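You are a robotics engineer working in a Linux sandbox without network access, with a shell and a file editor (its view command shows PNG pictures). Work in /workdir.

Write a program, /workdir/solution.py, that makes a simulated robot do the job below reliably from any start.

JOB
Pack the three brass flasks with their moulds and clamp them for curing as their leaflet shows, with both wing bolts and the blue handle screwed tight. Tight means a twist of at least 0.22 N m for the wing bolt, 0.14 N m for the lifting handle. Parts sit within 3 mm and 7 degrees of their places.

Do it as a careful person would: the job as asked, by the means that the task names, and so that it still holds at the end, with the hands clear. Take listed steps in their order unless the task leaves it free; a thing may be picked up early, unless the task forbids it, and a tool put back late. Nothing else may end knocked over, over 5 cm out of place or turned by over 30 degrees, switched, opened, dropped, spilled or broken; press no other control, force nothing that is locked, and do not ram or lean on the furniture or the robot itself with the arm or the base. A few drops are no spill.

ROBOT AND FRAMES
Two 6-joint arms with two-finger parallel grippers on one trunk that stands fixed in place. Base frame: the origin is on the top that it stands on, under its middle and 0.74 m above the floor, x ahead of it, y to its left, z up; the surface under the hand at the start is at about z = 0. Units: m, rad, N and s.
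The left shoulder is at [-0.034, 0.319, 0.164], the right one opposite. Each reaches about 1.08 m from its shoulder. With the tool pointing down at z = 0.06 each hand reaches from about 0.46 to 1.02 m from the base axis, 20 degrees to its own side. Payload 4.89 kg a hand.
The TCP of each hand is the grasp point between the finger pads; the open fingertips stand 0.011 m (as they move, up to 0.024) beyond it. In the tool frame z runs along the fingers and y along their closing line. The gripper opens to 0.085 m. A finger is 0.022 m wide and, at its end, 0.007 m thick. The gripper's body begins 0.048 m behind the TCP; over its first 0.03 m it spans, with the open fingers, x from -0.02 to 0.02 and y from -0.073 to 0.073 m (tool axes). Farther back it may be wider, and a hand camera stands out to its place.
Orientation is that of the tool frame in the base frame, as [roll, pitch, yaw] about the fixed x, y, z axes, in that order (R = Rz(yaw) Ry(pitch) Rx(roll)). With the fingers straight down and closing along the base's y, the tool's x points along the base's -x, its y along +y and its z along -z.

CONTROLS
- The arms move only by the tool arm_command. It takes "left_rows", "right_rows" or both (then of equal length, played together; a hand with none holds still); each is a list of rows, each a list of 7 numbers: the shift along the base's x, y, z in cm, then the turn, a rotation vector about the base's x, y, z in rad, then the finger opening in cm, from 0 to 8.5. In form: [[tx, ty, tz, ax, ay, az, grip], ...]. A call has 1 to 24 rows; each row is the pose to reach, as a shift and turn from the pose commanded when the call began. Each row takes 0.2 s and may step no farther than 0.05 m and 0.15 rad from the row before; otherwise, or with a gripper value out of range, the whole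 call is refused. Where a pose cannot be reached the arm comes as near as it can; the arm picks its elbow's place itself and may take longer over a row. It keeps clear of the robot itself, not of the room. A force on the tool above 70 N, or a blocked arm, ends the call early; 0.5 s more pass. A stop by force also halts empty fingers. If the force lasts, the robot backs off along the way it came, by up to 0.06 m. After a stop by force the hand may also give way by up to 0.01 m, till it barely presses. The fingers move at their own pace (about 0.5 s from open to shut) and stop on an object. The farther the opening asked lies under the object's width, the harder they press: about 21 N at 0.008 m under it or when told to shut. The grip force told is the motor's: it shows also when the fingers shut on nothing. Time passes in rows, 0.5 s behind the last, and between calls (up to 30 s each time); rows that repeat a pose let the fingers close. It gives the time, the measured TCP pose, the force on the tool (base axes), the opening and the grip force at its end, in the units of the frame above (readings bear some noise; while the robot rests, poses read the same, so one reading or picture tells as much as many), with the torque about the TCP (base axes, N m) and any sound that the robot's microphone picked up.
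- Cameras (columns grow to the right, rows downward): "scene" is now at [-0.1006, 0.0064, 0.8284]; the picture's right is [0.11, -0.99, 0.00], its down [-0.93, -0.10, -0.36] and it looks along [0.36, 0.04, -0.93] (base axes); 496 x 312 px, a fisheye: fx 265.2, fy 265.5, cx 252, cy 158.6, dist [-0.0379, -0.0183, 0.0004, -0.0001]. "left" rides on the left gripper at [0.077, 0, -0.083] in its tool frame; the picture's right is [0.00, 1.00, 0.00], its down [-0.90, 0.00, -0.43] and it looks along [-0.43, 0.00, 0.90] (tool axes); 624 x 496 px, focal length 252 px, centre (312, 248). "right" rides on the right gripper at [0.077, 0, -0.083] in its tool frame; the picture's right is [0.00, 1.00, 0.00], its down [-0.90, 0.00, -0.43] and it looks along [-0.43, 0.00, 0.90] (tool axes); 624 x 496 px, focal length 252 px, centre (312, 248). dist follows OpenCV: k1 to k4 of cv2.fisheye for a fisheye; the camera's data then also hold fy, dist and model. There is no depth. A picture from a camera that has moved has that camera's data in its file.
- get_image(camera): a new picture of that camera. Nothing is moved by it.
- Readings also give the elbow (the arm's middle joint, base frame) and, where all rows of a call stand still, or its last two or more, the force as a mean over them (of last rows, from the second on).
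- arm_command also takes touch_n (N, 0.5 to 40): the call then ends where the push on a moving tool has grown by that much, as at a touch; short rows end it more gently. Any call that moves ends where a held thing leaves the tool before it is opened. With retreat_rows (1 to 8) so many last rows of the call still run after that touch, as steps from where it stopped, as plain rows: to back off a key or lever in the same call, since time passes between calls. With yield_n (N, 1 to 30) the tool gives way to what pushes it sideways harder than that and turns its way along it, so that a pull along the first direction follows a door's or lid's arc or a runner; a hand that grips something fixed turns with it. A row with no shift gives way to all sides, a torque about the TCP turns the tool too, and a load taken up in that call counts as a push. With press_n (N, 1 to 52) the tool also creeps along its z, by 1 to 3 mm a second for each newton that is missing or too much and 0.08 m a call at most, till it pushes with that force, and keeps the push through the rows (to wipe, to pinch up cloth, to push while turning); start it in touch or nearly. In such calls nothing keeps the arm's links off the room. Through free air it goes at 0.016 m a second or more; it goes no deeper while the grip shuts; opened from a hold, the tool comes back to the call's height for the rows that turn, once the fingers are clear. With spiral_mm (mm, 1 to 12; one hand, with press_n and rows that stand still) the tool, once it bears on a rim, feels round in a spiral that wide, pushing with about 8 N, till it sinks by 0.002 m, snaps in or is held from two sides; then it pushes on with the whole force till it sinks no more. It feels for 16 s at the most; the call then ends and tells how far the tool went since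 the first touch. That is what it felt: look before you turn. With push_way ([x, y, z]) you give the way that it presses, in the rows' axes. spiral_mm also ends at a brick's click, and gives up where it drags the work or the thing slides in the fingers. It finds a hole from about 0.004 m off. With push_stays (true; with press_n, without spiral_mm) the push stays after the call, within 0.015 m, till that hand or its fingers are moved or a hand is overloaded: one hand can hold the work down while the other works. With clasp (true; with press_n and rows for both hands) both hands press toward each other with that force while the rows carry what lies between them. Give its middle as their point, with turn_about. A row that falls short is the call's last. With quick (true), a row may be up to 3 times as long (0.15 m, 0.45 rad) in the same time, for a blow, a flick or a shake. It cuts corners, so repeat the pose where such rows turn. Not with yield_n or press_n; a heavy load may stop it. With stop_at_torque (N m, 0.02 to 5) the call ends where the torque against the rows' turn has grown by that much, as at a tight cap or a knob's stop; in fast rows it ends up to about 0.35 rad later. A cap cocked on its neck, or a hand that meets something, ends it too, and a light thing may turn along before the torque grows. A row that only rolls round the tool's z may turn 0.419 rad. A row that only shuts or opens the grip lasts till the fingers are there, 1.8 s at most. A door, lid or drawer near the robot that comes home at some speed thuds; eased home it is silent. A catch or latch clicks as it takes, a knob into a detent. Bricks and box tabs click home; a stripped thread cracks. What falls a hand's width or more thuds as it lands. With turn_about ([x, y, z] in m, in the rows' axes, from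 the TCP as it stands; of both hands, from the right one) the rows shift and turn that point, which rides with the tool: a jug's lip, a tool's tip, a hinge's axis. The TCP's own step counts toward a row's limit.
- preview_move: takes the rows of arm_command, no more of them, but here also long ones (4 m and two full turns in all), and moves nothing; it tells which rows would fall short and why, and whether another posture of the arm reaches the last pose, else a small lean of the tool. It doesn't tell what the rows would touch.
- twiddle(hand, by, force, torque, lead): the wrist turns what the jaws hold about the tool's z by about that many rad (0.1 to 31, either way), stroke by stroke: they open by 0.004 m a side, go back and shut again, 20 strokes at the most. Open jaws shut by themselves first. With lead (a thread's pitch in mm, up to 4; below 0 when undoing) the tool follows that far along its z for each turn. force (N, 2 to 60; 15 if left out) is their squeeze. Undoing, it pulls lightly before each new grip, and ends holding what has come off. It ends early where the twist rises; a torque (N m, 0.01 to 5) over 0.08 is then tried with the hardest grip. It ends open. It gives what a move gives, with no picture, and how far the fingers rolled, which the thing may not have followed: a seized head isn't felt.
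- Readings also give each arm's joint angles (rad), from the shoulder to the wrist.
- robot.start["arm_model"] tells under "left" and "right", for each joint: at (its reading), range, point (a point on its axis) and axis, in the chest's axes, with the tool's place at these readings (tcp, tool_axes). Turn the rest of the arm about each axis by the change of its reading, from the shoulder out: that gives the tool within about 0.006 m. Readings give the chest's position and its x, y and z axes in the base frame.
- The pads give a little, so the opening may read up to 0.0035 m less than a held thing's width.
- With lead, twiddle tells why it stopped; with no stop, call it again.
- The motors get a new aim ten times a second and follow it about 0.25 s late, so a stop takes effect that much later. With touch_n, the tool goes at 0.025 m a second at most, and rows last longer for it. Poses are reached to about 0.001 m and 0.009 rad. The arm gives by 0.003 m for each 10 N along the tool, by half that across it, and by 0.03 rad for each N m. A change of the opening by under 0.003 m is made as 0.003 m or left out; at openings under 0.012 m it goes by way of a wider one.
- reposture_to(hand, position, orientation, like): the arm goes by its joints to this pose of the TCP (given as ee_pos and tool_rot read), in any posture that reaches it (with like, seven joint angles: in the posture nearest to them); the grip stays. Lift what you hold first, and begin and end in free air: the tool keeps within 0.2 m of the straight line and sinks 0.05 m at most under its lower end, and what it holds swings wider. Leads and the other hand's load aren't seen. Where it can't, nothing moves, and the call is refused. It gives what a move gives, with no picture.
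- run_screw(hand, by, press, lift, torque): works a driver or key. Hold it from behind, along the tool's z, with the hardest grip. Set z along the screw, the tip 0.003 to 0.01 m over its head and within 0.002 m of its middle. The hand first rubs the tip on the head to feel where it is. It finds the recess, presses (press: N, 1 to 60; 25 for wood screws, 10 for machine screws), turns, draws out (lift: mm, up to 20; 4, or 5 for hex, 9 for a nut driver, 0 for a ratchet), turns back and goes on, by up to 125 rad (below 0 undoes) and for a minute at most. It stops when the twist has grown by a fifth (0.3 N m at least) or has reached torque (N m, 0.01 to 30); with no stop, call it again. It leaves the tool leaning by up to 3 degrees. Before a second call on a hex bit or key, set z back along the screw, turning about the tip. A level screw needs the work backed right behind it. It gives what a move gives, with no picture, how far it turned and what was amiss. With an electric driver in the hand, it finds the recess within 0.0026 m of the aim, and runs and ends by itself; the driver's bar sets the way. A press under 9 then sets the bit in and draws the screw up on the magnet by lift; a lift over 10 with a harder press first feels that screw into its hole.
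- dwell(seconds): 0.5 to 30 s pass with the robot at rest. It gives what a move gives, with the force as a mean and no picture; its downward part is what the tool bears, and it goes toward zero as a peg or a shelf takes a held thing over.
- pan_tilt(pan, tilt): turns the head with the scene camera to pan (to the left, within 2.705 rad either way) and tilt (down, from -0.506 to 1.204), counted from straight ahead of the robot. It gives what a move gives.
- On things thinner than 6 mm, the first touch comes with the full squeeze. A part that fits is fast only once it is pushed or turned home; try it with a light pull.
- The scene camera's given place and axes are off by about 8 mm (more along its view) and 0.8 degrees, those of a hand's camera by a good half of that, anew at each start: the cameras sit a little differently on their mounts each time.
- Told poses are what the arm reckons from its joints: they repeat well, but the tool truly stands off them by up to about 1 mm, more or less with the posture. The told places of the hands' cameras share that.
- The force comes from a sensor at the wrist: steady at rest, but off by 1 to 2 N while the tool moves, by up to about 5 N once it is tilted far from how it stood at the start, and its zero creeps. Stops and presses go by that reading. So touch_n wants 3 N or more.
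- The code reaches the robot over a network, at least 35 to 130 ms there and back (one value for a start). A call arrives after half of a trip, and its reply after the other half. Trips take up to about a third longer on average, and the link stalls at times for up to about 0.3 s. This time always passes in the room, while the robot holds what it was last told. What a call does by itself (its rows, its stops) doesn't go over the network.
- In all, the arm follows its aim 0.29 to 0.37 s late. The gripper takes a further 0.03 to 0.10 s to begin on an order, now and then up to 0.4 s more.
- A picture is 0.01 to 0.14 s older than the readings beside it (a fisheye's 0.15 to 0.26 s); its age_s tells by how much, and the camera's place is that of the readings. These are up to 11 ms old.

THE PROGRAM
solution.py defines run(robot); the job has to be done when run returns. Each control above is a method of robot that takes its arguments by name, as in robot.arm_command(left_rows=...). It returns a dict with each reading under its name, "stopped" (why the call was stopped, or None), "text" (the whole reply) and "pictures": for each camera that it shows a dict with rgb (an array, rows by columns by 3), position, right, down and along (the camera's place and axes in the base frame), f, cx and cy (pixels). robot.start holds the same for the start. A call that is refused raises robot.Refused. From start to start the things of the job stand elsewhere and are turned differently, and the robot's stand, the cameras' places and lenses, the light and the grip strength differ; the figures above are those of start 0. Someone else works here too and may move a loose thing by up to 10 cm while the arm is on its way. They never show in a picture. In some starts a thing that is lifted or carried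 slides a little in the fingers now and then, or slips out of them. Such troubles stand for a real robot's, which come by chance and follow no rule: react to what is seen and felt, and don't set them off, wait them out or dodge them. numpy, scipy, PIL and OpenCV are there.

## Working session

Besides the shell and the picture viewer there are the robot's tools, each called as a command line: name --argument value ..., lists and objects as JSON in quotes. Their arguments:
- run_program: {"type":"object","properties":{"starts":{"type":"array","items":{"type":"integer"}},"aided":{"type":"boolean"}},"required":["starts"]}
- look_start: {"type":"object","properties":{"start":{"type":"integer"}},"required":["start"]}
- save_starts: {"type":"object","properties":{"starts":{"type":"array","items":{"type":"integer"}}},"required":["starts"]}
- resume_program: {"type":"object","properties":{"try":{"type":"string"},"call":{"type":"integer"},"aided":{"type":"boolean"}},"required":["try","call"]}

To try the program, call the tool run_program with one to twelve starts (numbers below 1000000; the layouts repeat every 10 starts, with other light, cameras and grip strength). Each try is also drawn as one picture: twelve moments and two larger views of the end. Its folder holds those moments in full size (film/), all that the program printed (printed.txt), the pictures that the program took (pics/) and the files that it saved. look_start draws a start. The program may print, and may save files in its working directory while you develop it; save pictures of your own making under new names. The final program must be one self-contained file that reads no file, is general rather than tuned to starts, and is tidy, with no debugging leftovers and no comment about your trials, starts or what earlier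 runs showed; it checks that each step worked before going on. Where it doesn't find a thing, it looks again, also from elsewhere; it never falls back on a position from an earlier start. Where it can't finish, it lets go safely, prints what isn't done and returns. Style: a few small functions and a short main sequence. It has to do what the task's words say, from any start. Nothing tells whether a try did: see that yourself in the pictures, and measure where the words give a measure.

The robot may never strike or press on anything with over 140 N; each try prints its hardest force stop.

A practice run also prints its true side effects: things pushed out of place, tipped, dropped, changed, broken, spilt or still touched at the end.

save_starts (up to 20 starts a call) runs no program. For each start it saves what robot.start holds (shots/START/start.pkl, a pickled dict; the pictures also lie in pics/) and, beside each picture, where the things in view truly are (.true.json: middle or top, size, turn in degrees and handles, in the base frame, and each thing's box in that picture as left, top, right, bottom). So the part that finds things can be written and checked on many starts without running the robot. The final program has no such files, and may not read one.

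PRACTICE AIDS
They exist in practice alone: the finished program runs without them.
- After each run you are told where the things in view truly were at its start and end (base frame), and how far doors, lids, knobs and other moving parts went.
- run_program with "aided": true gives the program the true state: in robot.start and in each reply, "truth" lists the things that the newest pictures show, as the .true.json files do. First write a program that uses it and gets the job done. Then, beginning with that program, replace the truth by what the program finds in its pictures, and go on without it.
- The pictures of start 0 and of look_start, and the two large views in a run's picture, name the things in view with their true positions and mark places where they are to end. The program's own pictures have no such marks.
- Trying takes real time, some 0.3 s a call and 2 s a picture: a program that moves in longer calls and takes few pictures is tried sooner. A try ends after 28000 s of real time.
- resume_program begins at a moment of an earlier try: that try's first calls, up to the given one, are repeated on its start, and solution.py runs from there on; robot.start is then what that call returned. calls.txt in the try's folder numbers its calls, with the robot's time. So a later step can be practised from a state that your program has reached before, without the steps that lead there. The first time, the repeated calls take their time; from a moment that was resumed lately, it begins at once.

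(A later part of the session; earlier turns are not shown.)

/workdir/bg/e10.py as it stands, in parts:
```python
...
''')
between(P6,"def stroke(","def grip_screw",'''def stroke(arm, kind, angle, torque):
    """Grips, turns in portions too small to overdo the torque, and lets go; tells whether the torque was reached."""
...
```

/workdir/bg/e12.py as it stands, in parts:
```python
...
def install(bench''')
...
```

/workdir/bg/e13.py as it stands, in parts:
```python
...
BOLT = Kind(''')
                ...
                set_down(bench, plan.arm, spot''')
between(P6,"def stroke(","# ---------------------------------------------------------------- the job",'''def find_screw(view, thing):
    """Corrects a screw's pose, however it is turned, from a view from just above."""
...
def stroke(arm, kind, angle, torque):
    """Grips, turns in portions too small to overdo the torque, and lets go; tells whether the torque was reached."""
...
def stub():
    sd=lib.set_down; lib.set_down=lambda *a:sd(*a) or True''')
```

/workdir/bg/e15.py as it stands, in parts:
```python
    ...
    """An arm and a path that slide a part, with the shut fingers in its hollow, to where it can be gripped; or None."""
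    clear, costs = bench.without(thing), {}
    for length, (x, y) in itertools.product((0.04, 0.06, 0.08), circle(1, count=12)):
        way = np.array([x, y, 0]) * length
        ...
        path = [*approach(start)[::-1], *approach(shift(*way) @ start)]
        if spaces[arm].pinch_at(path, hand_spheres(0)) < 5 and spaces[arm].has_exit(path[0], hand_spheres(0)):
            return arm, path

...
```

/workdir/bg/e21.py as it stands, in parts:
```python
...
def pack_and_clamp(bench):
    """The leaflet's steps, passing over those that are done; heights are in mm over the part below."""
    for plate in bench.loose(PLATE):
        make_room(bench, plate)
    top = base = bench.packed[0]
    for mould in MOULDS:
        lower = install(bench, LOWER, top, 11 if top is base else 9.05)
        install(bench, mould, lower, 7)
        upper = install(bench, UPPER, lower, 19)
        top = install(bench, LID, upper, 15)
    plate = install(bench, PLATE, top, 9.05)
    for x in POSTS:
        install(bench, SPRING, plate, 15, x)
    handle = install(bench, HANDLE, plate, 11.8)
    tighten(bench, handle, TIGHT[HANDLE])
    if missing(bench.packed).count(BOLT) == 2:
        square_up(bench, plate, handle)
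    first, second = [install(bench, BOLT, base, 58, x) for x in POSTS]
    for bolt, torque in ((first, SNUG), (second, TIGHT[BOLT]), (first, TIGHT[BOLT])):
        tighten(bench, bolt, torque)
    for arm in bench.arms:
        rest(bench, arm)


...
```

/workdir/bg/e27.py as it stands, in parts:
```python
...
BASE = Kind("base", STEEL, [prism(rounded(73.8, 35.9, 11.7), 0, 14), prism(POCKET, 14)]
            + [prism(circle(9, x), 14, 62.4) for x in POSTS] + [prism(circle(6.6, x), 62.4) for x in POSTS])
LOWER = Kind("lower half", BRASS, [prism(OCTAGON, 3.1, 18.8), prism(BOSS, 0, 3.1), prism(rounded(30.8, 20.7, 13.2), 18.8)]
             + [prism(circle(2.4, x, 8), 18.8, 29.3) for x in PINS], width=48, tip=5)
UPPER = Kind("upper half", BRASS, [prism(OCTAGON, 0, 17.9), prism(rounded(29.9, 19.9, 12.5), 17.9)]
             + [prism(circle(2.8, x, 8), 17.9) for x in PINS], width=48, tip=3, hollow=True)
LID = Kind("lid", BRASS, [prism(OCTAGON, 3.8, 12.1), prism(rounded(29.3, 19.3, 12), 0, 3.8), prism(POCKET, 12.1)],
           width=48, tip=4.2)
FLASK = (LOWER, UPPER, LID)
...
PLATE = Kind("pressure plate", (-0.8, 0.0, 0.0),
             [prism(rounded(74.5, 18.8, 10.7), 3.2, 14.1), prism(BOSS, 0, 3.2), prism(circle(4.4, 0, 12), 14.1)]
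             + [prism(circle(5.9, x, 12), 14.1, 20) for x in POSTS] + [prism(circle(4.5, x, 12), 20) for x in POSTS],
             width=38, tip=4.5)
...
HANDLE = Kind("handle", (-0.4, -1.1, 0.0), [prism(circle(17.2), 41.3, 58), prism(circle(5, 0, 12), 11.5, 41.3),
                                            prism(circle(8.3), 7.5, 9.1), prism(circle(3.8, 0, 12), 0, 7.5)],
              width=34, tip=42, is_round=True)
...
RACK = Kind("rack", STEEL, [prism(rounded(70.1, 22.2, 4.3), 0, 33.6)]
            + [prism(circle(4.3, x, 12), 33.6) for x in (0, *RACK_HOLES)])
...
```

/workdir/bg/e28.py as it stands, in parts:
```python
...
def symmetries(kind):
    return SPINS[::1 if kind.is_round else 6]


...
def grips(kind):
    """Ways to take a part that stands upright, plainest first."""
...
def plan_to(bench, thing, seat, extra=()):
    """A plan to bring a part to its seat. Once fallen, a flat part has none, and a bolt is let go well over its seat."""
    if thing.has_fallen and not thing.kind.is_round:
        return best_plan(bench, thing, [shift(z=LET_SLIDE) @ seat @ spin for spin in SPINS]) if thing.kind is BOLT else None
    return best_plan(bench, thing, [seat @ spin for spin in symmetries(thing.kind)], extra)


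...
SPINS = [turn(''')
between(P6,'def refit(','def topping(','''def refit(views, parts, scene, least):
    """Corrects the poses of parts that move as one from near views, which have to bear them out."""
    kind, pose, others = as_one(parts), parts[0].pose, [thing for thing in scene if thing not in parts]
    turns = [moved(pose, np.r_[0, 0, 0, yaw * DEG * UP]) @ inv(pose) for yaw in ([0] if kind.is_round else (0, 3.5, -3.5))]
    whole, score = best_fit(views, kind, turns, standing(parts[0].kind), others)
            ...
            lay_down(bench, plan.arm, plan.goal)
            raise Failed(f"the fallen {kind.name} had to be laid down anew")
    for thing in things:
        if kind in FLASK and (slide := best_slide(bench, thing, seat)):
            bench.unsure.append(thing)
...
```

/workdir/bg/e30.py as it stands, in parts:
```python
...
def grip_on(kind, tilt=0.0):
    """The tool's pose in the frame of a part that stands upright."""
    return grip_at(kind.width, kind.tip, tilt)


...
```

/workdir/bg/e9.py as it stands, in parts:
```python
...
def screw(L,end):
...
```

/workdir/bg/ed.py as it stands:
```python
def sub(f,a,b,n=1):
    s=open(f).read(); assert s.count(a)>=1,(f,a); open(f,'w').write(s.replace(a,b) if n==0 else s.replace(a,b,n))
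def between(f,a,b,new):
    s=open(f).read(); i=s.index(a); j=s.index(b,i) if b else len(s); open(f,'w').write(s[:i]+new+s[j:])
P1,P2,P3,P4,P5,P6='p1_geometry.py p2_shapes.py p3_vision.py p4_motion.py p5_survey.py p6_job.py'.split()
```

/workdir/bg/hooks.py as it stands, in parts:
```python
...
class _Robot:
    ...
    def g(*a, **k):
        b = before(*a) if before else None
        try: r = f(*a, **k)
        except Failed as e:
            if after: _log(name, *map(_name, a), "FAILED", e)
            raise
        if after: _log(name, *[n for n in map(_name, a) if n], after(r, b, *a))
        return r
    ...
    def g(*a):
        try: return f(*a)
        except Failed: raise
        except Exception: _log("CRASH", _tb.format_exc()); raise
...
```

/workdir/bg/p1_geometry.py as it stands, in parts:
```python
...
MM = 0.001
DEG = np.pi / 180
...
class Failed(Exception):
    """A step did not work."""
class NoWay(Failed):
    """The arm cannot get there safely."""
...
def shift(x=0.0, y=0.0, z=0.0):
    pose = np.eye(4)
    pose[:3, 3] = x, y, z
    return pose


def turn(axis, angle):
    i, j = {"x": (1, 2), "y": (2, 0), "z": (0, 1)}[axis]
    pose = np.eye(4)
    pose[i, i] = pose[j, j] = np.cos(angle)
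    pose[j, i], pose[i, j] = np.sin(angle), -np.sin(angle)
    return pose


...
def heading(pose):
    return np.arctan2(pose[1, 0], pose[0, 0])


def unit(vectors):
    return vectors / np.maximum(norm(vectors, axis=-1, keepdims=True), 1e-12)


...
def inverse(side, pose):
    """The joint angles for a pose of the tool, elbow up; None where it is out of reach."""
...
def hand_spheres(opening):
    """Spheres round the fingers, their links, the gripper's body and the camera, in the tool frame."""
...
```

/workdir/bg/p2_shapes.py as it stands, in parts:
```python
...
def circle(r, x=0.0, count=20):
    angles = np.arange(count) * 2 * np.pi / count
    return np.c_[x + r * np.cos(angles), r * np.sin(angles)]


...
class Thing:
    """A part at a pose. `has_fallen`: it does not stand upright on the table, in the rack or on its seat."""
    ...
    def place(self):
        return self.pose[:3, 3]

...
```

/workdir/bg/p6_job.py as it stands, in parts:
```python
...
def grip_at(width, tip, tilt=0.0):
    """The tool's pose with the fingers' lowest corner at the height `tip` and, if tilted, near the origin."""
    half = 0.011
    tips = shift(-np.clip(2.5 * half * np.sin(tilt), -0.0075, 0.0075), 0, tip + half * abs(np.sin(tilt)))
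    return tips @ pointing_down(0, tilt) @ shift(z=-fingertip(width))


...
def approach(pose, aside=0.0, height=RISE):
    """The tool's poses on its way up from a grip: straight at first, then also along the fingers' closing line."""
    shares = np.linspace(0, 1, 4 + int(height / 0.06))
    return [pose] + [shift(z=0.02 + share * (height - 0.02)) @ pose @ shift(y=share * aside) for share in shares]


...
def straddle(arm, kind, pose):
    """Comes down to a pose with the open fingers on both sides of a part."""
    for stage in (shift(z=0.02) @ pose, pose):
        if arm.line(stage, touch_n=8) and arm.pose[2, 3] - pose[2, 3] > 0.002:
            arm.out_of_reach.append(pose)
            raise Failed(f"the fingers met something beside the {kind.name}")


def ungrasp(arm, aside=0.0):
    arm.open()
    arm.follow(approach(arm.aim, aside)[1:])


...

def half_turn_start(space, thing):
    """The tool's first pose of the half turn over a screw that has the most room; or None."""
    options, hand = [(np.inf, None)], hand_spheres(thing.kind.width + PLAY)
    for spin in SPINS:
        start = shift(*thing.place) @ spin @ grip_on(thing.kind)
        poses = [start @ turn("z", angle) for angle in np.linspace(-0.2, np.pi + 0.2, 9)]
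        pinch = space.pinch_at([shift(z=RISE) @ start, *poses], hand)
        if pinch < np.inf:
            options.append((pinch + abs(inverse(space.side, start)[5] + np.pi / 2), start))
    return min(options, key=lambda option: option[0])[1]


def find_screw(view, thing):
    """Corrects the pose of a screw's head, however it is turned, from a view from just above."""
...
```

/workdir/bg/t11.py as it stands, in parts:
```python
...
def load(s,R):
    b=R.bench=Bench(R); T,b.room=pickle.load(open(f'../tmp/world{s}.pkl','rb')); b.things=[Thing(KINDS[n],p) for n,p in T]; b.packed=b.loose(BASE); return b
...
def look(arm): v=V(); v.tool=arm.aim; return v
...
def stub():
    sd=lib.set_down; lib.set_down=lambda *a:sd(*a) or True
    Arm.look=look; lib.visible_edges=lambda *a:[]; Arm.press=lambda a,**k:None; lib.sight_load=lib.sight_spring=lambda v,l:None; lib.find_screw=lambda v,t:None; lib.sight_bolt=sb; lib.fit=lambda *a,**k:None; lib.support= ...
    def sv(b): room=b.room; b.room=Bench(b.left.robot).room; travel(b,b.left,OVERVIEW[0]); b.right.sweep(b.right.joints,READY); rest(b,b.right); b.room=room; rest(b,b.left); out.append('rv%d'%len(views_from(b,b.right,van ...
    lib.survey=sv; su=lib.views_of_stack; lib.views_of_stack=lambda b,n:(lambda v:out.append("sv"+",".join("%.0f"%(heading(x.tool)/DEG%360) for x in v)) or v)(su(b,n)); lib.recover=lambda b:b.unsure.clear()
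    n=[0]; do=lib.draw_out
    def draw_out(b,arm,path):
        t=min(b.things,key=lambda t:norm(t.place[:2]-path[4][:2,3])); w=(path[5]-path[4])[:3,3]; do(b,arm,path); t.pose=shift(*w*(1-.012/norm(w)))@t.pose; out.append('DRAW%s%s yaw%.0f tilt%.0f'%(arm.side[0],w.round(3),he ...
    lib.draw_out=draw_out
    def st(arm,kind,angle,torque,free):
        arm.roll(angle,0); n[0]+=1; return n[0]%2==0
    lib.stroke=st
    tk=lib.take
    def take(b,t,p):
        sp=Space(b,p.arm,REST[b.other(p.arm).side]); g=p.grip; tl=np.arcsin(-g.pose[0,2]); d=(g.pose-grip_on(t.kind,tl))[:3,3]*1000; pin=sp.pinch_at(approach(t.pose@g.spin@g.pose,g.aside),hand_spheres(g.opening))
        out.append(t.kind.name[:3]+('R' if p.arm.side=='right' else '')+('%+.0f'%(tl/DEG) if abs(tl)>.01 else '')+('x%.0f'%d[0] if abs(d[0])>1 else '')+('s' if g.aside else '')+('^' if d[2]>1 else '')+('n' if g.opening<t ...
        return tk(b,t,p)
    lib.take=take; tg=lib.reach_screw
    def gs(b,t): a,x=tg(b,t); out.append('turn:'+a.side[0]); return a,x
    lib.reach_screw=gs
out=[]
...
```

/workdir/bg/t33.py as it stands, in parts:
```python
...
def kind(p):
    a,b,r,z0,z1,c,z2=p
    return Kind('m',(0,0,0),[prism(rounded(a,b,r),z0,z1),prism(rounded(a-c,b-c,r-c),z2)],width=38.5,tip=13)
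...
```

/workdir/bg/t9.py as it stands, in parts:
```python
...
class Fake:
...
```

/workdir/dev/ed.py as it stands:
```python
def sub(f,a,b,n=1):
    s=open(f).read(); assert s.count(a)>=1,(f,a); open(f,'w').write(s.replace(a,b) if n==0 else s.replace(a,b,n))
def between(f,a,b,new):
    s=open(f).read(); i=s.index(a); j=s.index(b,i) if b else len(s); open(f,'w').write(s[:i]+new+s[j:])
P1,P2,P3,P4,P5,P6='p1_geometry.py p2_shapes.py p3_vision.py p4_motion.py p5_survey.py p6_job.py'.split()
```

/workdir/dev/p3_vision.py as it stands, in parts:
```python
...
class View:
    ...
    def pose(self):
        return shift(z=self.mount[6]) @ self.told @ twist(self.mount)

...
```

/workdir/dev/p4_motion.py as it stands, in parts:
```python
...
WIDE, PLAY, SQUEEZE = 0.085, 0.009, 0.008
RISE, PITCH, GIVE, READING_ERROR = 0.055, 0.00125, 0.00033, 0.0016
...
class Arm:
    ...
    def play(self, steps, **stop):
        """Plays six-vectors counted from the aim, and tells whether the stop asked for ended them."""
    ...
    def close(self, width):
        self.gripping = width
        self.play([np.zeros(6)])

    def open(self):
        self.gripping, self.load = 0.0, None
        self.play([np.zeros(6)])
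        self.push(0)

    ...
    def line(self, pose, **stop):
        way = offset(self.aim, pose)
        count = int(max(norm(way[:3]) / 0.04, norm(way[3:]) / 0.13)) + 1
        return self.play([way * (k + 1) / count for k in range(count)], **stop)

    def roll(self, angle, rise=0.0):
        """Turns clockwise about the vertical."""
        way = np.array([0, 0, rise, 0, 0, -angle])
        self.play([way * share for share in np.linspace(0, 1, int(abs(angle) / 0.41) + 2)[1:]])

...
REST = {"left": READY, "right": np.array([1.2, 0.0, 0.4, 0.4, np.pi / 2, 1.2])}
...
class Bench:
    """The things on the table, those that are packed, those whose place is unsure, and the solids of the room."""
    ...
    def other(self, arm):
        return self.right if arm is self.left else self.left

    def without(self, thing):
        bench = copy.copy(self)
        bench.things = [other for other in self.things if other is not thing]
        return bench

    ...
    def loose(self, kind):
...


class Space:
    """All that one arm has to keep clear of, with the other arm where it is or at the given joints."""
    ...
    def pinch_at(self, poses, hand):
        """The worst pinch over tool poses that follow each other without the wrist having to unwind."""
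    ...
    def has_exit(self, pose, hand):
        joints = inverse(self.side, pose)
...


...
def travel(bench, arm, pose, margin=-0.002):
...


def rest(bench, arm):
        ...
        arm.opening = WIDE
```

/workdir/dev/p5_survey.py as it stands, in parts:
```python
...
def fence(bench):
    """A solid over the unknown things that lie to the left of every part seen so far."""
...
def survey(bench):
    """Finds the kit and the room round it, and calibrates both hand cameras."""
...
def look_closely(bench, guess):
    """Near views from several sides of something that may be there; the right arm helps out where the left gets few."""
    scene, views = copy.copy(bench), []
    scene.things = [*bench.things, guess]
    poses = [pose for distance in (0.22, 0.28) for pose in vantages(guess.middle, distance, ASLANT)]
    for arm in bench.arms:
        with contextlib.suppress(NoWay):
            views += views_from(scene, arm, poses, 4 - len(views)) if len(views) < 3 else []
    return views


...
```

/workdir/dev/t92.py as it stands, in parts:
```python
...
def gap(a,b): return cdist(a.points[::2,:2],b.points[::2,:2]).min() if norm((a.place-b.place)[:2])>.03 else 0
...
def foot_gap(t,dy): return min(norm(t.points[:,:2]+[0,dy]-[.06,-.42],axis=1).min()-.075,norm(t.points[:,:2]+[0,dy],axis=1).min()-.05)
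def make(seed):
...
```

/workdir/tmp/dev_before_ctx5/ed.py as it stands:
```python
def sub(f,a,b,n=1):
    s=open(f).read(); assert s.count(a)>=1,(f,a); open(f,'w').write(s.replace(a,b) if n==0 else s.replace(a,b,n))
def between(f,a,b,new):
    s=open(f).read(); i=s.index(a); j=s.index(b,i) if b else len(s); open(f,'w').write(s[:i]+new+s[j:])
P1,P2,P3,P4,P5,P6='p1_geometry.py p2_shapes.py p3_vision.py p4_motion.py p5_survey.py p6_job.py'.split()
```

View /workdir/tmp/v.png

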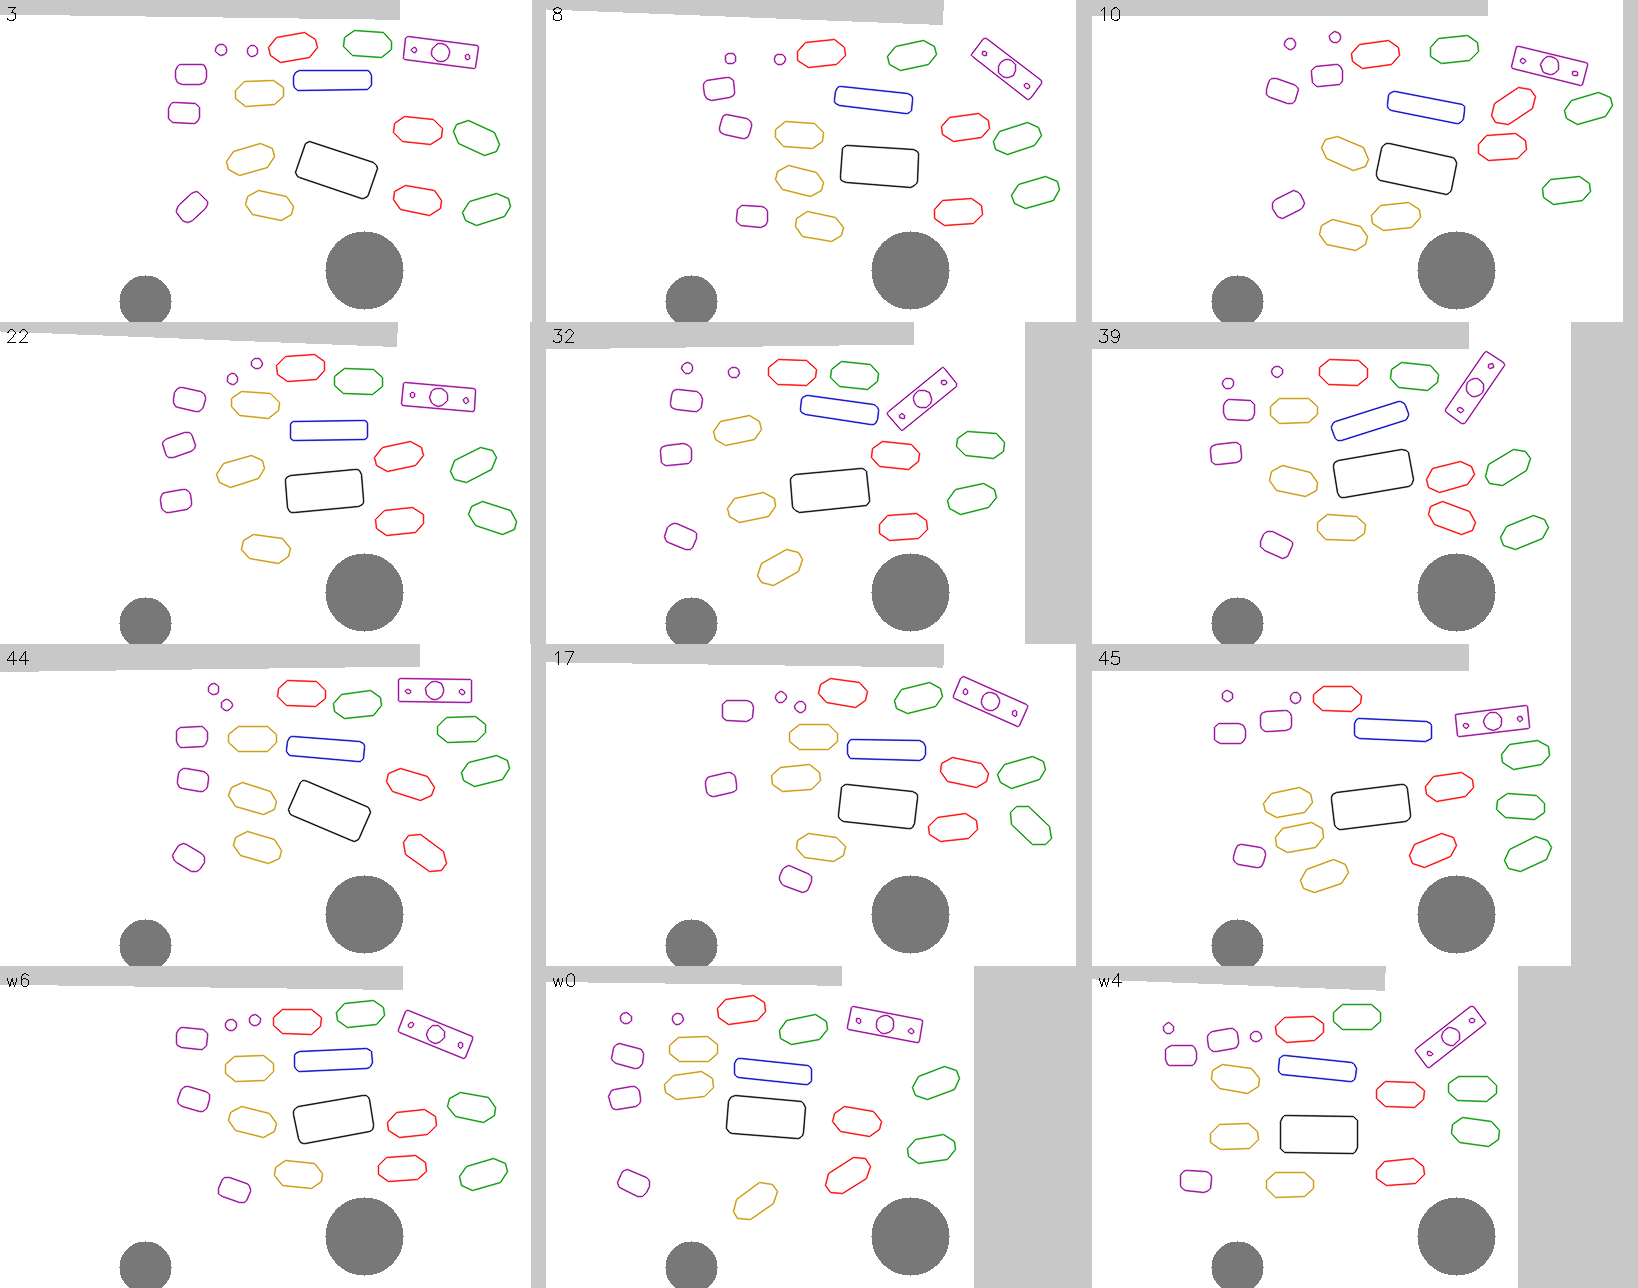

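```bash
cd /workdir/dev; cat > t98.py <<'EOF'
from t92 import *
# map: where on the table can an upper half (long side along y) be taken to a tall stack; and where can shut fingers reach
stub()
s=int(sys.argv[1]); R=Fake(s%10); b=R.bench=Bench(R); b.things,b.room,dy=make(s); b.packed=b.loose(BASE); b.room[-1]=fence(b); lib.survey(b)
b.things=[t for t in b.things if t.kind in (BASE,RACK,BOLT,HANDLE)]
print(b.packed[0].place)
ys=np.arange(-.36,-.75,-.03)
print('     '+' '.join('%5.0f'%(y*100) for y in ys))
for x in np.arange(.34,.1,-.03):
    row=[]
    for y in ys:
        t=Thing(UPPER,shift(x,y)@turn('z',np.pi/2))
        if foot_gap(t,0)<.01: row.append('     '); continue
        p=plan_to(b,t,b.packed[0].pose@shift(z=.07))
        c=''
        for arm in b.arms:
            sp=Space(b,arm,REST[b.other(arm).side])
            for tilt in (0,15,-15,30,-30,45,-45):
                if any(sp.pinch_at(approach(shift(z=.005)@t.pose@spin@grip_on(UPPER,tilt*DEG)),hand_spheres(0))<5 for spin in SPINS): c+='0123'[abs(tilt)//15]; break
            else: c+='-'
        row.append((p.arm.side[0]+'%2.0f'%min(p.cost,99) if p else ' . ')+c)
    print('%4.0f '%(x*100)+' '.join(row),flush=True)
EOF
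time python3 t98.py 3
```

```text
[ 0.2526 -0.367   0.    ]
       -36   -39   -42   -45   -48   -51   -54   -57   -60   -63   -66   -69   -72   -75
  34 l 100 l 100 l 100 l 110 l 210 l 320 l 320 l 4-0 l11-0 r13-0 r14-0  . -1  . -2  . --
  31  . 00  . 00 l 600 l 110 l 110 l 310 l 320 l 430 l13-0 r13-0 r14-0  . -1  . -2  . --
  28  . --  . --  . 1- l 411 l 211 l 320 l 320 l 730 r13-0 r13-0 r14-0  . -1  . -2  . --
  25  . --  . --  . -- l 6-- l 311 l 621 l1221 l1730 r18-0 r13-0 r14-0  . -1  . -2  . --
  22  . --  . --  . --  . -3 l2821 l1421 l2231 l2831 l42-0 r20-0 r15-0  . -1  . -2  . --
  19  . 12  . --  . --  . --  . -2  . 22  . -1  . -1  . -1 r27-0 r20-0  . -1  . -2  . --
  16                                . -2  . -2  . -1  . -1  . -1 r20-0  . -2  . --  . --
  13                                      . -2  . -1  . -1  . -1 r24-0  . -2  . --  . --
  10                                            . -2  . -1  . -1  . -0  . --  . --  . --
real	1m58.281s
user	1m58.351s
sys	0m0.052s
```

```bash
cd /workdir/dev; cat > e45.py <<'EOF'
from ed import *
sub(P6,'''had to be laid down anew")
    for thing in things:
        if kind in FLASK''','''had to be laid down anew")
        if kind in FLASK''')
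sub(P6,'''        if spaces[arm].pinch_at(path, hand_spheres(0)) < 5 and spaces[arm].has_exit(path[0], hand_spheres(0)):
''','''        if spaces[arm].pinch_at(path, hand) < 5 and all(spaces[arm].has_exit(path[k], hand) for k in (0, -1)):
''')
sub(P6,'''    clear, costs = bench.without(thing), {}
''','''    clear, hand, costs = bench.without(thing), hand_spheres(0), {}
''')
EOF
python3 e45.py; cat lib.py | head -15; cat par.sh; (echo 3 8 10 22 32 39 44 17 45 | timeout 560 xargs -P2 -n1 python3 t92.py 2>&1 | cut -c1-400)
```

```text
import sys,pickle,json,time,os
sys.path.insert(0,'/workdir')
from dev.tools import gain,grid
for _f in os.environ.get('PARTS','p1_geometry p2_shapes p3_vision').split(): exec(compile(open(f'/workdir/dev/{_f}.py').read(),_f,'exec'))
np.set_printoptions(precision=4,suppress=True,linewidth=200)
def things_of(r): return r['truth']['things'] if isinstance(r['truth'],dict) else r['truth']
def true_things(s):
    seen={}
    for c in ['scene','right','left']:
        for t in json.load(open(f'/workdir/shots/{s}/pics/000_{c}.true.json'))['things']: seen[(t['name'],tuple(t['centre']))]=t
    for _,r in pickle.load(open(f'/workdir/runs/006_start{s}/log.pkl','rb')):
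        for t in things_of(r): seen[(t['name'],tuple(t['centre']))]=t
    return list(seen.values())
def load_views(s,mount,tags=('survey',)):
    return [View(r['pictures']['left'],mount,.085) for t,r in pickle.load(open(f'/workdir/runs/006_start{s}/log.pkl','rb')) if t in tags]
export OMP_NUM_THREADS=1 OPENBLAS_NUM_THREADS=1; cd /workdir/dev; (timeout 560 python3 $1 ${2:-0 1 2 3 4} > ../tmp/o1.txt 2>&1 & timeout 560 python3 $1 ${3:-5 6 7 8 9} > ../tmp/o2.txt 2>&1; wait); cat ../tmp/o1.txt ../tmp/o2.txt
3 -0.2 FAIL Looking again: there is no room to turn the wing bolt. t 520 cpu 55 rv3 low yel DRAWr[0.072 0.    0.   ] yaw-41 tilt15 upp-32 lidRx12 low blu upp-24 lidR-32 low pin upp lid-24 pre spr spr-8 hanR+8(6) turn:l sv120,60,180 win+48 side+90 winR+24 side+60 turn:l
8 -0.2 FAIL Looking again: there is no room to turn the wing bolt. t 510 cpu 117 rv5 low yel-8 DRAWr[0.072 0.    0.   ] yaw-25 tilt30 upp-32x-12(4) lidR+8 low blu upp-24 lidR+16(19) low pin upp lid-16 pre spr spr-8 hanR+16(15) turn:l sv120,60,180 winR+16 side+60 winR+32(5) side+40 turn:l
22 -0.2 FAIL Looking again: there is no room to turn the wing bolt. t 509 cpu 62 rv5 low yel DRAWr[0.052 0.    0.   ] yaw-24 tilt30 upp-32(4) lidR low blu upp-16 lidR(19) low pin upp lid-16 pre spr spr hanR+16(16) turn:l sv120,60,0 win+40 side+75 winR+40(4) side-60 turn:l
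32 -0.1 ok t 499 cpu 50 rv6 low yel DRAWl[0.    0.092 0.   ] yaw5 tilt30 upp+32^ lid+40(23) low blu upp-24 lidR+16 low pin upp lid pre-8 spr spr hanR turn:l sv180,120,60 win+8 side-105 win+32 side-75 turn:l turn:l turn:l
10 -0.2 FAIL Looking again: there is no room to take the lid. t 237 cpu 188 rv5 low+24 yel upp+32 lidR low blu upp-24 lidR+40x12(7) lidR-40x-12(7) lid+16 low pin upp
44 -0.2 FAIL Looking again: there is no room to turn the wing bolt. t 498 cpu 63 rv5 low yel DRAWr[0.052 0.    0.   ] yaw-36 tilt15 upp-32 lidR low blu upp-16 lidR+16s(9) low pin upp lid+8 pre spr spr hanR(3) turn:l sv120,60,360 win+40 side+90 winR+16 side+60 turn:l
17 -0.2 FAIL Looking again: there is no room to turn the wing bolt. t 481 cpu 49 rv6 low yel upp-32(9) lidR low blu upp-24 lidR-40 low pin upp lid-24 pre spr spr-8 hanR(7) turn:l sv120,60,180 winR side-105 winR+24 side+40 turn:l
39 -0.1 FAIL Looking again: there is no room to take the lid. t 225 cpu 185 rv6 low yel upp-32x-12^(8) lidR low blu upp lid low pin upp
```

```bash
cd /workdir/dev; grep -n "for thing in things:" p6_job.py; grep -n "best_slide" p6_job.py; cat > t99.py <<'EOF'
from t92 import *
# where can a bolt be turned? map over the base's place
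stub()
s=int(sys.argv[1]); R=Fake(s%10); b=R.bench=Bench(R); b.things,b.room,dy=make(s); b.packed=b.loose(BASE); b.room[-1]=fence(b); lib.survey(b)
ys=np.arange(-.30,-.50,-.02)
print('     '+' '.join('%7.0f'%(y*100) for y in ys))
for x in np.arange(.32,.2,-.015):
    row=[]
    for y in ys:
        t=Thing(BOLT,shift(x,y,.055)); b.things=[t]
        c=''
        for arm in b.arms:
            sp=Space(b,arm,REST[b.other(arm).side]); hand=hand_spheres(BOLT.width+PLAY)
            ok=[sp.pinch_at([shift(*t.place)@turn('z',a*15*DEG)@grip_on(BOLT)],hand)<np.inf for a in range(24)]
            run=max(len(list(g))*k for k,g in itertools.groupby(ok+ok))
            c+='%3d'%(min(run,24)*15)+('*' if arm is b.left and half_turn_start(sp,t) is not None else ' ' if arm is b.left else '')
        row.append(c)
    print('%4.1f '%(x*100)+' '.join(row),flush=True)
EOF
time python3 t99.py 3; python3 - <<'EOF'
import pickle
for s in range(10):
    T,room=pickle.load(open(f'/workdir/tmp/world{s}.pkl','rb'))
    print(s,[p[:2,3].round(3) for n,p in T if n=='base'])
EOF
```

```text
134:def best_slide(bench, thing, goal):
266:        if kind in FLASK and (slide := best_slide(bench, thing, seat)):
         -30     -32     -34     -36     -38     -40     -42     -44     -46     -48
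32.0 345*345 345*330 345*345 345*345 345 330 345 345   0 345   0 345   0 345   0 345
30.5 345*345 345*330 345*345 345*345 345*330 345 345   0 345   0 330   0 345   0 345
29.0 345*345 345*330 345*345 345*345 345*345 345 345   0 345   0 345   0 345   0 345
27.5 345*345 345*345 345*345 345*330 345*345 330 345   0   0   0   0   0 345   0 330
26.0 345*345 345*345 345*345 330*330 330*345 330   0 330   0   0   0   0   0   0 345
24.5 345*345 330*345 330*345 330*345 330*345 330*  0 330   0   0   0   0   0   0   0
23.0 330*345 330*345 330*345 330*345 330*  0 330*  0 345   0   0   0   0   0   0   0
21.5 330*345 330*345 330*330 330* 45 345*  0 345*  0 345   0   0   0   0   0   0   0
0 [array([ 0.289, -0.143])]
1 [array([ 0.268, -0.152])]
2 [array([ 0.254, -0.151])]
3 [array([ 0.287, -0.159])]
4 [array([ 0.256, -0.157])]
5 [array([ 0.265, -0.161])]
6 [array([ 0.285, -0.362])]
7 [array([ 0.298, -0.154])]
8 [array([ 0.312, -0.158])]
9 [array([ 0.262, -0.154])]
real	0m4.288s
user	0m4.345s
sys	0m0.068s
```

```bash
cd /workdir/dev; cat > e46.py <<'EOF'
from ed import *
between(P6,'def half_turn_start(','def find_screw(','''def half_turn_start(bench, screw):
    """An arm that has room for a half turn over a screw, and the tool's first pose of the best such turn; or None."""
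    hand = hand_spheres(screw.kind.width + PLAY)
    for arm in bench.arms:
        space, options = Space(bench, arm, REST[bench.other(arm).side]), []
        for spin in SPINS:
            start = shift(*screw.place) @ spin @ grip_on(screw.kind)
            poses = [start @ turn("z", angle) for angle in np.linspace(-0.2, np.pi + 0.2, 9)]
            if (pinch := space.pinch_at([shift(z=RISE) @ start, *poses], hand)) < np.inf:
                options.append((pinch + abs(inverse(arm.side, start)[5] + np.pi / 2), start))
        if options:
            return arm, min(options, key=lambda option: option[0])[1]


def bolts_in_reach(bench, way):
    """Whether both bolts could be turned, with a little to spare, if the base were shifted some way."""
    base = shift(*way) @ bench.packed[0].pose
    return all(half_turn_start(bench, Thing(BOLT, shift(*spare) @ base @ shift(x * MM, 0, 0.058)))
               for x in POSTS for spare in circle(0.003, count=4))


def draw_in_reach(bench):
    """Draws the base a little to the left by its post, if a bolt could not be turned where it stands."""
    base, arm, width = bench.packed[0], bench.left, 0.018
    way = next((way for way in np.outer((0, 0.025, 0.035, 0.044), [0, 1, 0]) if bolts_in_reach(bench, way)), np.zeros(3))
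    if way.any():
        post = max((base.pose @ spin @ shift(POSTS[1] * MM) for spin in symmetries(BASE)), key=lambda pose: pose[1, 3])
        pose, back = post @ grip_at(width, 0.035, 55 * DEG), shift(z=-0.05)
        rest(bench, bench.right)
        arm.opening = width + PLAY
        travel(bench, arm, pose @ back)
        if arm.line(pose, touch_n=8):
            raise Failed("the fingers met something beside the post")
        arm.close(width)
        arm.play([np.r_[way * share, 0, 0, 0] for share in np.linspace(0, 1, 20)])
        for part in bench.packed:
            part.pose = shift(*way) @ part.pose
        arm.open()
        arm.line(arm.aim @ back)
        raise Failed("the base had to be drawn within reach")


''')
between(P6,'''    for arm in bench.arms:
        start = half_turn_start(''','def stroke(','''    if not (found := half_turn_start(bench, thing)):
        raise NoWay(f"there is no room to turn the {thing.kind.name}")
    arm, start = found
    rest(bench, bench.other(arm))
    arm.opening = thing.kind.width + PLAY
    travel(bench, arm, shift(z=RISE) @ start)
    find_screw(arm.look(), thing)
    lead = 0.0 if thing.kind.is_round else (heading(start) - heading(thing.pose)) % np.pi
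    arm.roll(lead)
    straddle(arm, thing.kind, shift(*thing.place[:2] - start[:2, 3]) @ start @ turn("z", lead))
    return arm, np.pi - lead


''')
sub(P6,'''    plate = install(bench, PLATE, top, 9.05)
''','''    plate = install(bench, PLATE, top, 9.05)
    if bench.packed[-1] is plate:
        draw_in_reach(bench)
''')
sub('t11.py','''    lib.draw_out=draw_out
''','''    lib.draw_out=draw_out; dr=lib.draw_in_reach
    def dir_(b):
        try: dr(b)
        except Failed as e: out.append('PULL:'+str(e)[-12:]); raise
    lib.draw_in_reach=dir_
''')
EOF
python3 e46.py; export OMP_NUM_THREADS=1 OPENBLAS_NUM_THREADS=1; (echo 3 8 22 44 17 45 | timeout 560 xargs -P2 -n1 python3 t92.py 2>&1 | cut -c1-400)
```

```text
3 -0.2 FAIL Looking again: the left arm finds no free way. t 328 cpu 39 rv3 low yel DRAWr[0.072 0.    0.   ] yaw-41 tilt15 upp-32 lidRx12 low blu upp-24 lidR-32 low pin upp lid-24 pre PULL: no free way PULL: no free way PULL: no free way PULL: no free way PULL: no free way PULL: no free way PULL: no free way PULL: no free way
8 -0.2 FAIL Looking again: the left arm finds no free way. t 318 cpu 59 rv5 low yel-8 DRAWr[0.072 0.    0.   ] yaw-25 tilt30 upp-32x-12(4) lidR+8 low blu upp-24 lidR+16(19) low pin upp lid-16 pre PULL: no free way PULL: no free way PULL: no free way PULL: no free way PULL: no free way PULL: no free way PULL: no free way PULL: no free way
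22 -0.2 FAIL Looking again: the left arm finds no free way. t 325 cpu 47 rv5 low yel DRAWr[0.052 0.    0.   ] yaw-24 tilt30 upp-32(4) lidR low blu upp-16 lidR(19) low pin upp lid-16 pre PULL: no free way PULL: no free way PULL: no free way PULL: no free way PULL: no free way PULL: no free way PULL: no free way PULL: no free way
17 -0.2 FAIL Looking again: the left arm finds no free way. t 289 cpu 23 rv6 low yel upp-32(9) lidR low blu upp-24 lidR-40 low pin upp lid-24 pre PULL: no free way PULL: no free way PULL: no free way PULL: no free way PULL: no free way PULL: no free way PULL: no free way PULL: no free way
44 -0.2 FAIL Looking again: the left arm finds no free way. t 316 cpu 53 rv5 low yel DRAWr[0.052 0.    0.   ] yaw-36 tilt15 upp-32 lidR low blu upp-16 lidR+16s(9) low pin upp lid+8 pre PULL: no free way PULL: no free way PULL: no free way PULL: no free way PULL: no free way PULL: no free way PULL: no free way PULL: no free way
45 -0.1 FAIL Looking again: there is no room to take the lid. t 154 cpu 291 rv5 low yel DRAWl[0.026 0.045 0.   ] yaw-8 tilt30 upp+32x12^(8) lid+32 low blu upp
```

```bash
cd /workdir/dev; cat > t100.py <<'EOF'
from t92 import *
stub()
R=Fake(0); b=R.bench=Bench(R); b.things,b.room,dy=make(3); b.packed=b.loose(BASE); b.room[-1]=fence(b); lib.survey(b)
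for bx,by,yaw in ((.25,-.37,70),(.26,-.36,90),(.29,-.36,110),(.26,-.16,90)):
    P=shift(bx,by)@turn('z',yaw*DEG); b.things=[Thing(BASE,P)]; z=11
    for i in range(3):
        for k,dz in ((LOWER,19),(UPPER,15),(LID,9.05)): b.things.append(Thing(k,P@shift(z=z*MM))); z+=dz
    full=b.things+[Thing(PLATE,P@shift(z=z*MM))]
    for nm,T in (('noplate',b.things),('plate',full)):
        b.things=T; sp=Space(b,b.left,REST['right']); row=[]
        for flip in (0,1):
          for tilt in (30,40,50,55,60,70):
            pose=P@shift(.06)@turn('z',flip*np.pi)@grip_at(.018,.035,tilt*DEG*(1-2*flip)); h=hand_spheres(.027)
            row.append('%d%s:%.0f/%.0f%s'%(tilt,'ud'[1-flip],sp.pinch_at([pose],h),sp.pinch_at([pose@shift(z=-.05)],h),'!' if inverse('left',pose) is None else ''))
        print(bx,by,yaw,nm,' '.join(row))
    pose=P@shift(.06)@grip_at(.018,.035,55*DEG); why(sp,inverse('left',pose),h)
EOF
python3 t100.py
```

```text
0.25 -0.37 70 noplate 30d:0/0 40d:7/0 50d:inf/22 55d:inf/inf 60d:inf/inf 70d:inf/inf 30u:0/0 40u:7/0 50u:inf/22 55u:inf/inf 60u:inf/inf 70u:inf/inf
0.25 -0.37 70 plate 30d:inf/0 40d:11/0 50d:inf/22 55d:inf/inf 60d:inf/inf 70d:inf/inf 30u:18/0 40u:10/0 50u:inf/22 55u:inf/inf 60u:inf/inf 70u:inf/inf
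solid 3 sphere 133 of 108 [0.4024 0.0435 0.1394 0.042 ] 0.00 | spheres 3.82 [0.1389 0.0975 0.4688 0.06  ] [-0.09    0.      0.3712  0.038 ] | self 4.94
0.26 -0.36 90 noplate 30d:0/0 40d:23/0 50d:inf/inf 55d:inf/inf 60d:inf/inf 70d:inf/inf 30u:0/0 40u:23/0 50u:inf/inf 55u:inf/inf 60u:inf/inf 70u:inf/inf
0.26 -0.36 90 plate 30d:inf/0 40d:23/0 50d:inf/inf 55d:inf/inf 60d:inf/inf 70d:inf/inf 30u:18/0 40u:23/0 50u:inf/inf 55u:inf/inf 60u:inf/inf 70u:inf/inf
solid 3 sphere 132 of 108 [0.3247 0.0385 0.1228 0.042 ] 0.00 | spheres 3.08 [ 0.2144 -0.0256  0.1059  0.042 ] [0.055 0.    0.105 0.032] | self 4.18
0.29 -0.36 110 noplate 30d:0/0 40d:inf/0 50d:inf/inf 55d:inf/inf 60d:inf/inf 70d:inf/inf 30u:inf/inf! 40u:inf/inf! 50u:inf/inf! 55u:inf/inf! 60u:inf/inf! 70u:inf/inf!
0.29 -0.36 110 plate 30d:inf/0 40d:inf/0 50d:inf/inf 55d:inf/inf 60d:inf/inf 70d:inf/inf 30u:inf/inf! 40u:inf/inf! 50u:inf/inf! 55u:inf/inf! 60u:inf/inf! 70u:inf/inf!
solid 3 sphere 132 of 108 [0.2802 0.0072 0.117  0.042 ] 0.00 | spheres 2.04 [ 0.1638 -0.0449  0.0989  0.042 ] [0.055 0.    0.105 0.032] | self 4.02
0.26 -0.16 90 noplate 30d:inf/inf 40d:inf/inf 50d:inf/inf 55d:inf/inf 60d:inf/inf 70d:inf/inf 30u:inf/9 40u:inf/inf 50u:inf/inf 55u:inf/inf 60u:inf/inf 70u:inf/inf
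0.26 -0.16 90 plate 30d:inf/inf 40d:inf/inf 50d:inf/inf 55d:inf/inf 60d:inf/inf 70d:inf/inf 30u:inf/9 40u:inf/inf 50u:inf/inf 55u:inf/inf 60u:inf/inf 70u:inf/inf
solid 3 sphere 0 of 108 [0.26   0.0091 0.1257 0.04  ] 0.00 | spheres 4.22 [-0.0277  0.2983  0.164   0.062 ] [0.     0.     0.1559 0.038 ] | self 3.79
```

```bash
cd /workdir/dev; cat > e47.py <<'EOF'
from ed import *
between(P6,'def draw_in_reach(','def find_screw(','''def draw_in_reach(bench):
    """Draws the base a little to the left by its post, if a bolt could not be turned where it stands."""
    base, arm, width = bench.packed[0], bench.left, 0.018
    ways = [length * unit(np.array([x, 1, 0])) for length in (0.025, 0.035, 0.044) for x in (0, 0.4, -0.4)]
    for way in [] if bolts_in_reach(bench, np.zeros(3)) else ways:
        if bench.without(*bench.packed).gap(base.points + way) > 0.005 and bolts_in_reach(bench, way):
            post = max((base.pose @ spin @ shift(POSTS[1] * MM) for spin in symmetries(BASE)), key=lambda pose: pose[1, 3])
            pose, arm.opening = post @ grip_at(width, 0.035, 30 * DEG), width + PLAY
            rest(bench, bench.right)
            travel(bench, arm, approach(pose)[-1])
            straddle(arm, BASE, pose)
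            arm.close(width)
            arm.play([np.r_[way * share, 0, 0, 0] for share in np.linspace(0, 1, 20)])
            for part in bench.packed:
                part.pose = shift(*way) @ part.pose
            ungrasp(arm)
            raise Failed("the base had to be drawn within reach")


''')
sub(P6,'''    plate = install(bench, PLATE, top, 9.05)
    if bench.packed[-1] is plate:
        draw_in_reach(bench)
''','''    if bench.loose(PLATE):
        draw_in_reach(bench)
    plate = install(bench, PLATE, top, 9.05)
''')
sub(P4,'''    def without(self, thing):
        bench = copy.copy(self)
        bench.things = [other for other in self.things if other is not thing]
''','''    def without(self, *things):
        bench = copy.copy(self)
        bench.things = [thing for thing in self.things if thing not in things]
''')
EOF
python3 e47.py; export OMP_NUM_THREADS=1 OPENBLAS_NUM_THREADS=1; (echo 3 8 22 44 17 | timeout 560 xargs -P2 -n1 python3 t92.py 2>&1 | cut -c1-400)
```

```text
3 -0.2 ok t 569 cpu 76 rv3 low yel DRAWr[0.072 0.    0.   ] yaw-41 tilt15 upp-32 lidRx12 low blu upp-24 lidR-32 low pin upp lid-24 PULL:within reach pre spr spr hanR+8(9) turn:l sv120,60,360 win+48 side+90 winR+32 side+60 turn:l turn:l turn:l
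8 -0.2 ok t 584 cpu 107 rv5 low yel-8 DRAWr[0.072 0.    0.   ] yaw-25 tilt30 upp-32x-12(4) lidR+8 low blu upp-24 lidR+16(19) low pin upp lid-16 PULL:within reach pre spr spr hanR+8(10) turn:l sv120,60,0 winR+8 side+75 winR+32 side+40 turn:l turn:r turn:l
22 -0.2 ok t 578 cpu 62 rv5 low yel DRAWr[0.052 0.    0.   ] yaw-24 tilt30 upp-32(4) lidR low blu upp-16 lidR(19) low pin upp lid-16 PULL:within reach pre spr spr hanR+16(16) turn:l sv120,60,0 win+40 side+75 winR+40 side-60 turn:l turn:l turn:l
44 -0.2 ok t 551 cpu 74 rv5 low yel DRAWr[0.052 0.    0.   ] yaw-36 tilt15 upp-32 lidR low blu upp-16 lidR+16s(9) low pin upp lid+8 PULL:within reach pre spr spr hanR+8(7) turn:l sv120,60,360 win+40 side+90 winR+24 side+75 turn:l turn:l turn:l
17 -0.2 ok t 539 cpu 52 rv6 low yel upp-32(9) lidR low blu upp-24 lidR-40 low pin upp lid-24 PULL:within reach pre spr spr hanR+8(6) turn:l sv120,60,360 winR side-105 winR+24 side+40 turn:l turn:l turn:l
```

```bash
cd /workdir/dev; cat > t101.py <<'EOF'
from t92 import *
from t97 import top
stub()
s=int(sys.argv[1]); R=Fake(s%10); b=R.bench=Bench(R); b.things,b.room,dy=make(s); b.packed=b.loose(BASE); b.room[-1]=fence(b); lib.survey(b)
for _ in range(9):
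    try: pack_and_clamp(b)
    except Failed as e:
        print(e)
        if 'no room' in str(e): break
print(out); pickle.dump(([(t.kind.name,t.pose) for t in b.things],[b.things.index(t) for t in b.packed],b.room,b.next_seat),open(f'../tmp/fail{s}.pkl','wb'))
for t in b.loose(LID):
    print('lid',t.place.round(3),'%.0f'%(heading(t.pose)/DEG))
    clear=b.without(t)
    for arm in b.arms:
        sp=Space(b,arm,REST[b.other(arm).side]); sc=Space(clear,arm,REST[b.other(arm).side])
        G=[g for g in grips(LID) if sp.pinch_at(approach(t.pose@g.spin@g.pose,g.aside),hand_spheres(g.opening))<np.inf]
        print(' ',arm.side,'grips',len(G),sorted({(round(heading(t.pose@g.spin)/DEG),round(np.arcsin(-g.pose[0,2])/DEG)) for g in G}))
        print('   slide starts',[(tilt,k*30,round(p)) for tilt in (0,15,-15,30,-30,45,-45) for k,spin in enumerate(SPINS) if (p:=sc.pinch_at(approach(shift(z=.005)@t.pose@spin@grip_on(LID,tilt*DEG)),hand_spheres(0)))<np.inf][:20])
    for L in (.04,.08,.12):
        print('  ',L,[ ('%.0f'%p.cost if (p:=plan_to(clear,Thing(LID,shift(x*L,y*L)@t.pose),b.next_seat)) else '-') if min(clear.gap(t.points+sh*L*np.array([x,y,0])) for sh in (.3,.6,1,1.2))>.008 else 'x' for x,y in circle(1,count=12)])
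EOF
export OMP_NUM_THREADS=1 OPENBLAS_NUM_THREADS=1; for s in 10 39 45; do echo $s; done | timeout 570 xargs -P2 -I{} sh -c 'python3 t101.py {} > ../tmp/f{}.txt 2>&1'; cat ../tmp/f10.txt ../tmp/f39.txt ../tmp/f45.txt
```

```text
the right arm finds no free way
the right arm finds no free way
there is no room to take the lid
['rv5', 'low+24', 'yel', 'upp+32', 'lidR', 'low', 'blu', 'upp-24', 'lidR+40x12(7)', 'lidR-40x-12(7)', 'lid+16', 'low', 'pin', 'upp']
lid [ 0.372 -0.675  0.   ] -74
  left grips 0 []
   slide starts []
  right grips 0 []
   slide starts []
   0.04 ['x', 'x', 'x', '-', '-', '-', '-', '-', '-', '-', '-', 'x']
   0.08 ['x', 'x', 'x', '39', '-', '-', '-', '-', '-', '-', '-', 'x']
   0.12 ['x', 'x', 'x', '23', '-', '-', '-', '-', '-', '-', '-', 'x']
there is no room to take the lid
['rv6', 'low', 'yel', 'upp-32x-12^(8)', 'lidR', 'low', 'blu', 'upp', 'lid', 'low', 'pin', 'upp']
lid [ 0.175 -0.551 -0.   ] -68
  left grips 0 []
   slide starts []
  right grips 0 []
   slide starts [(30, 60, 9), (-30, 240, 9), (45, 90, 0), (-45, 270, 0)]
   0.04 ['-', '-', '-', '-', '-', '-', '-', '-', '-', '-', '-', '-']
   0.08 ['18', '26', '29', '-', '-', '-', '-', '-', '-', '-', '-', '40']
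   0.12 ['22', '6', '7', '-', '-', '-', '-', '-', '-', '-', '-', '-']
the upper half had to be slid out of a cramped place
there is no room to take the lid
['rv5', 'low', 'yel', 'DRAWl[0.026 0.045 0.   ] yaw-8 tilt30', 'upp+32x12^(8)', 'lid+32', 'low', 'blu', 'upp']
lid [ 0.367 -0.554  0.   ] -81
  left grips 0 []
   slide starts [(45, 210, 22), (-45, 30, 22)]
  right grips 0 []
   slide starts [(0, 60, 22), (0, 120, 22), (0, 150, 22), (0, 210, 22), (0, 240, 22), (15, 210, 3), (15, 240, 1), (15, 270, 4)]
   0.04 ['x', 'x', 'x', '-', '7', '2', '3', '8', '11', '-', '-', 'x']
   0.08 ['x', 'x', 'x', 'x', 'x', '2', '12', '26', '-', '-', '-', 'x']
   0.12 ['x', 'x', 'x', 'x', 'x', '2', 'x', '-', '-', '-', '-', 'x']
lid [ 0.176 -0.558 -0.   ] -64
  left grips 0 []
   slide starts [(30, 120, 29), (-30, 300, 29)]
  right grips 0 []
   slide starts [(30, 60, 7), (-30, 240, 7), (45, 90, 0), (-45, 270, 0)]
   0.04 ['-', '-', '-', '-', '-', '-', '-', '-', '-', '-', '-', '-']
   0.08 ['15', '30', '-', '-', '-', '-', '-', '-', '-', '-', '-', '-']
   0.12 ['x', 'x', '10', '-', '-', '-', '-', '-', '-', '-', '-', '-']
```

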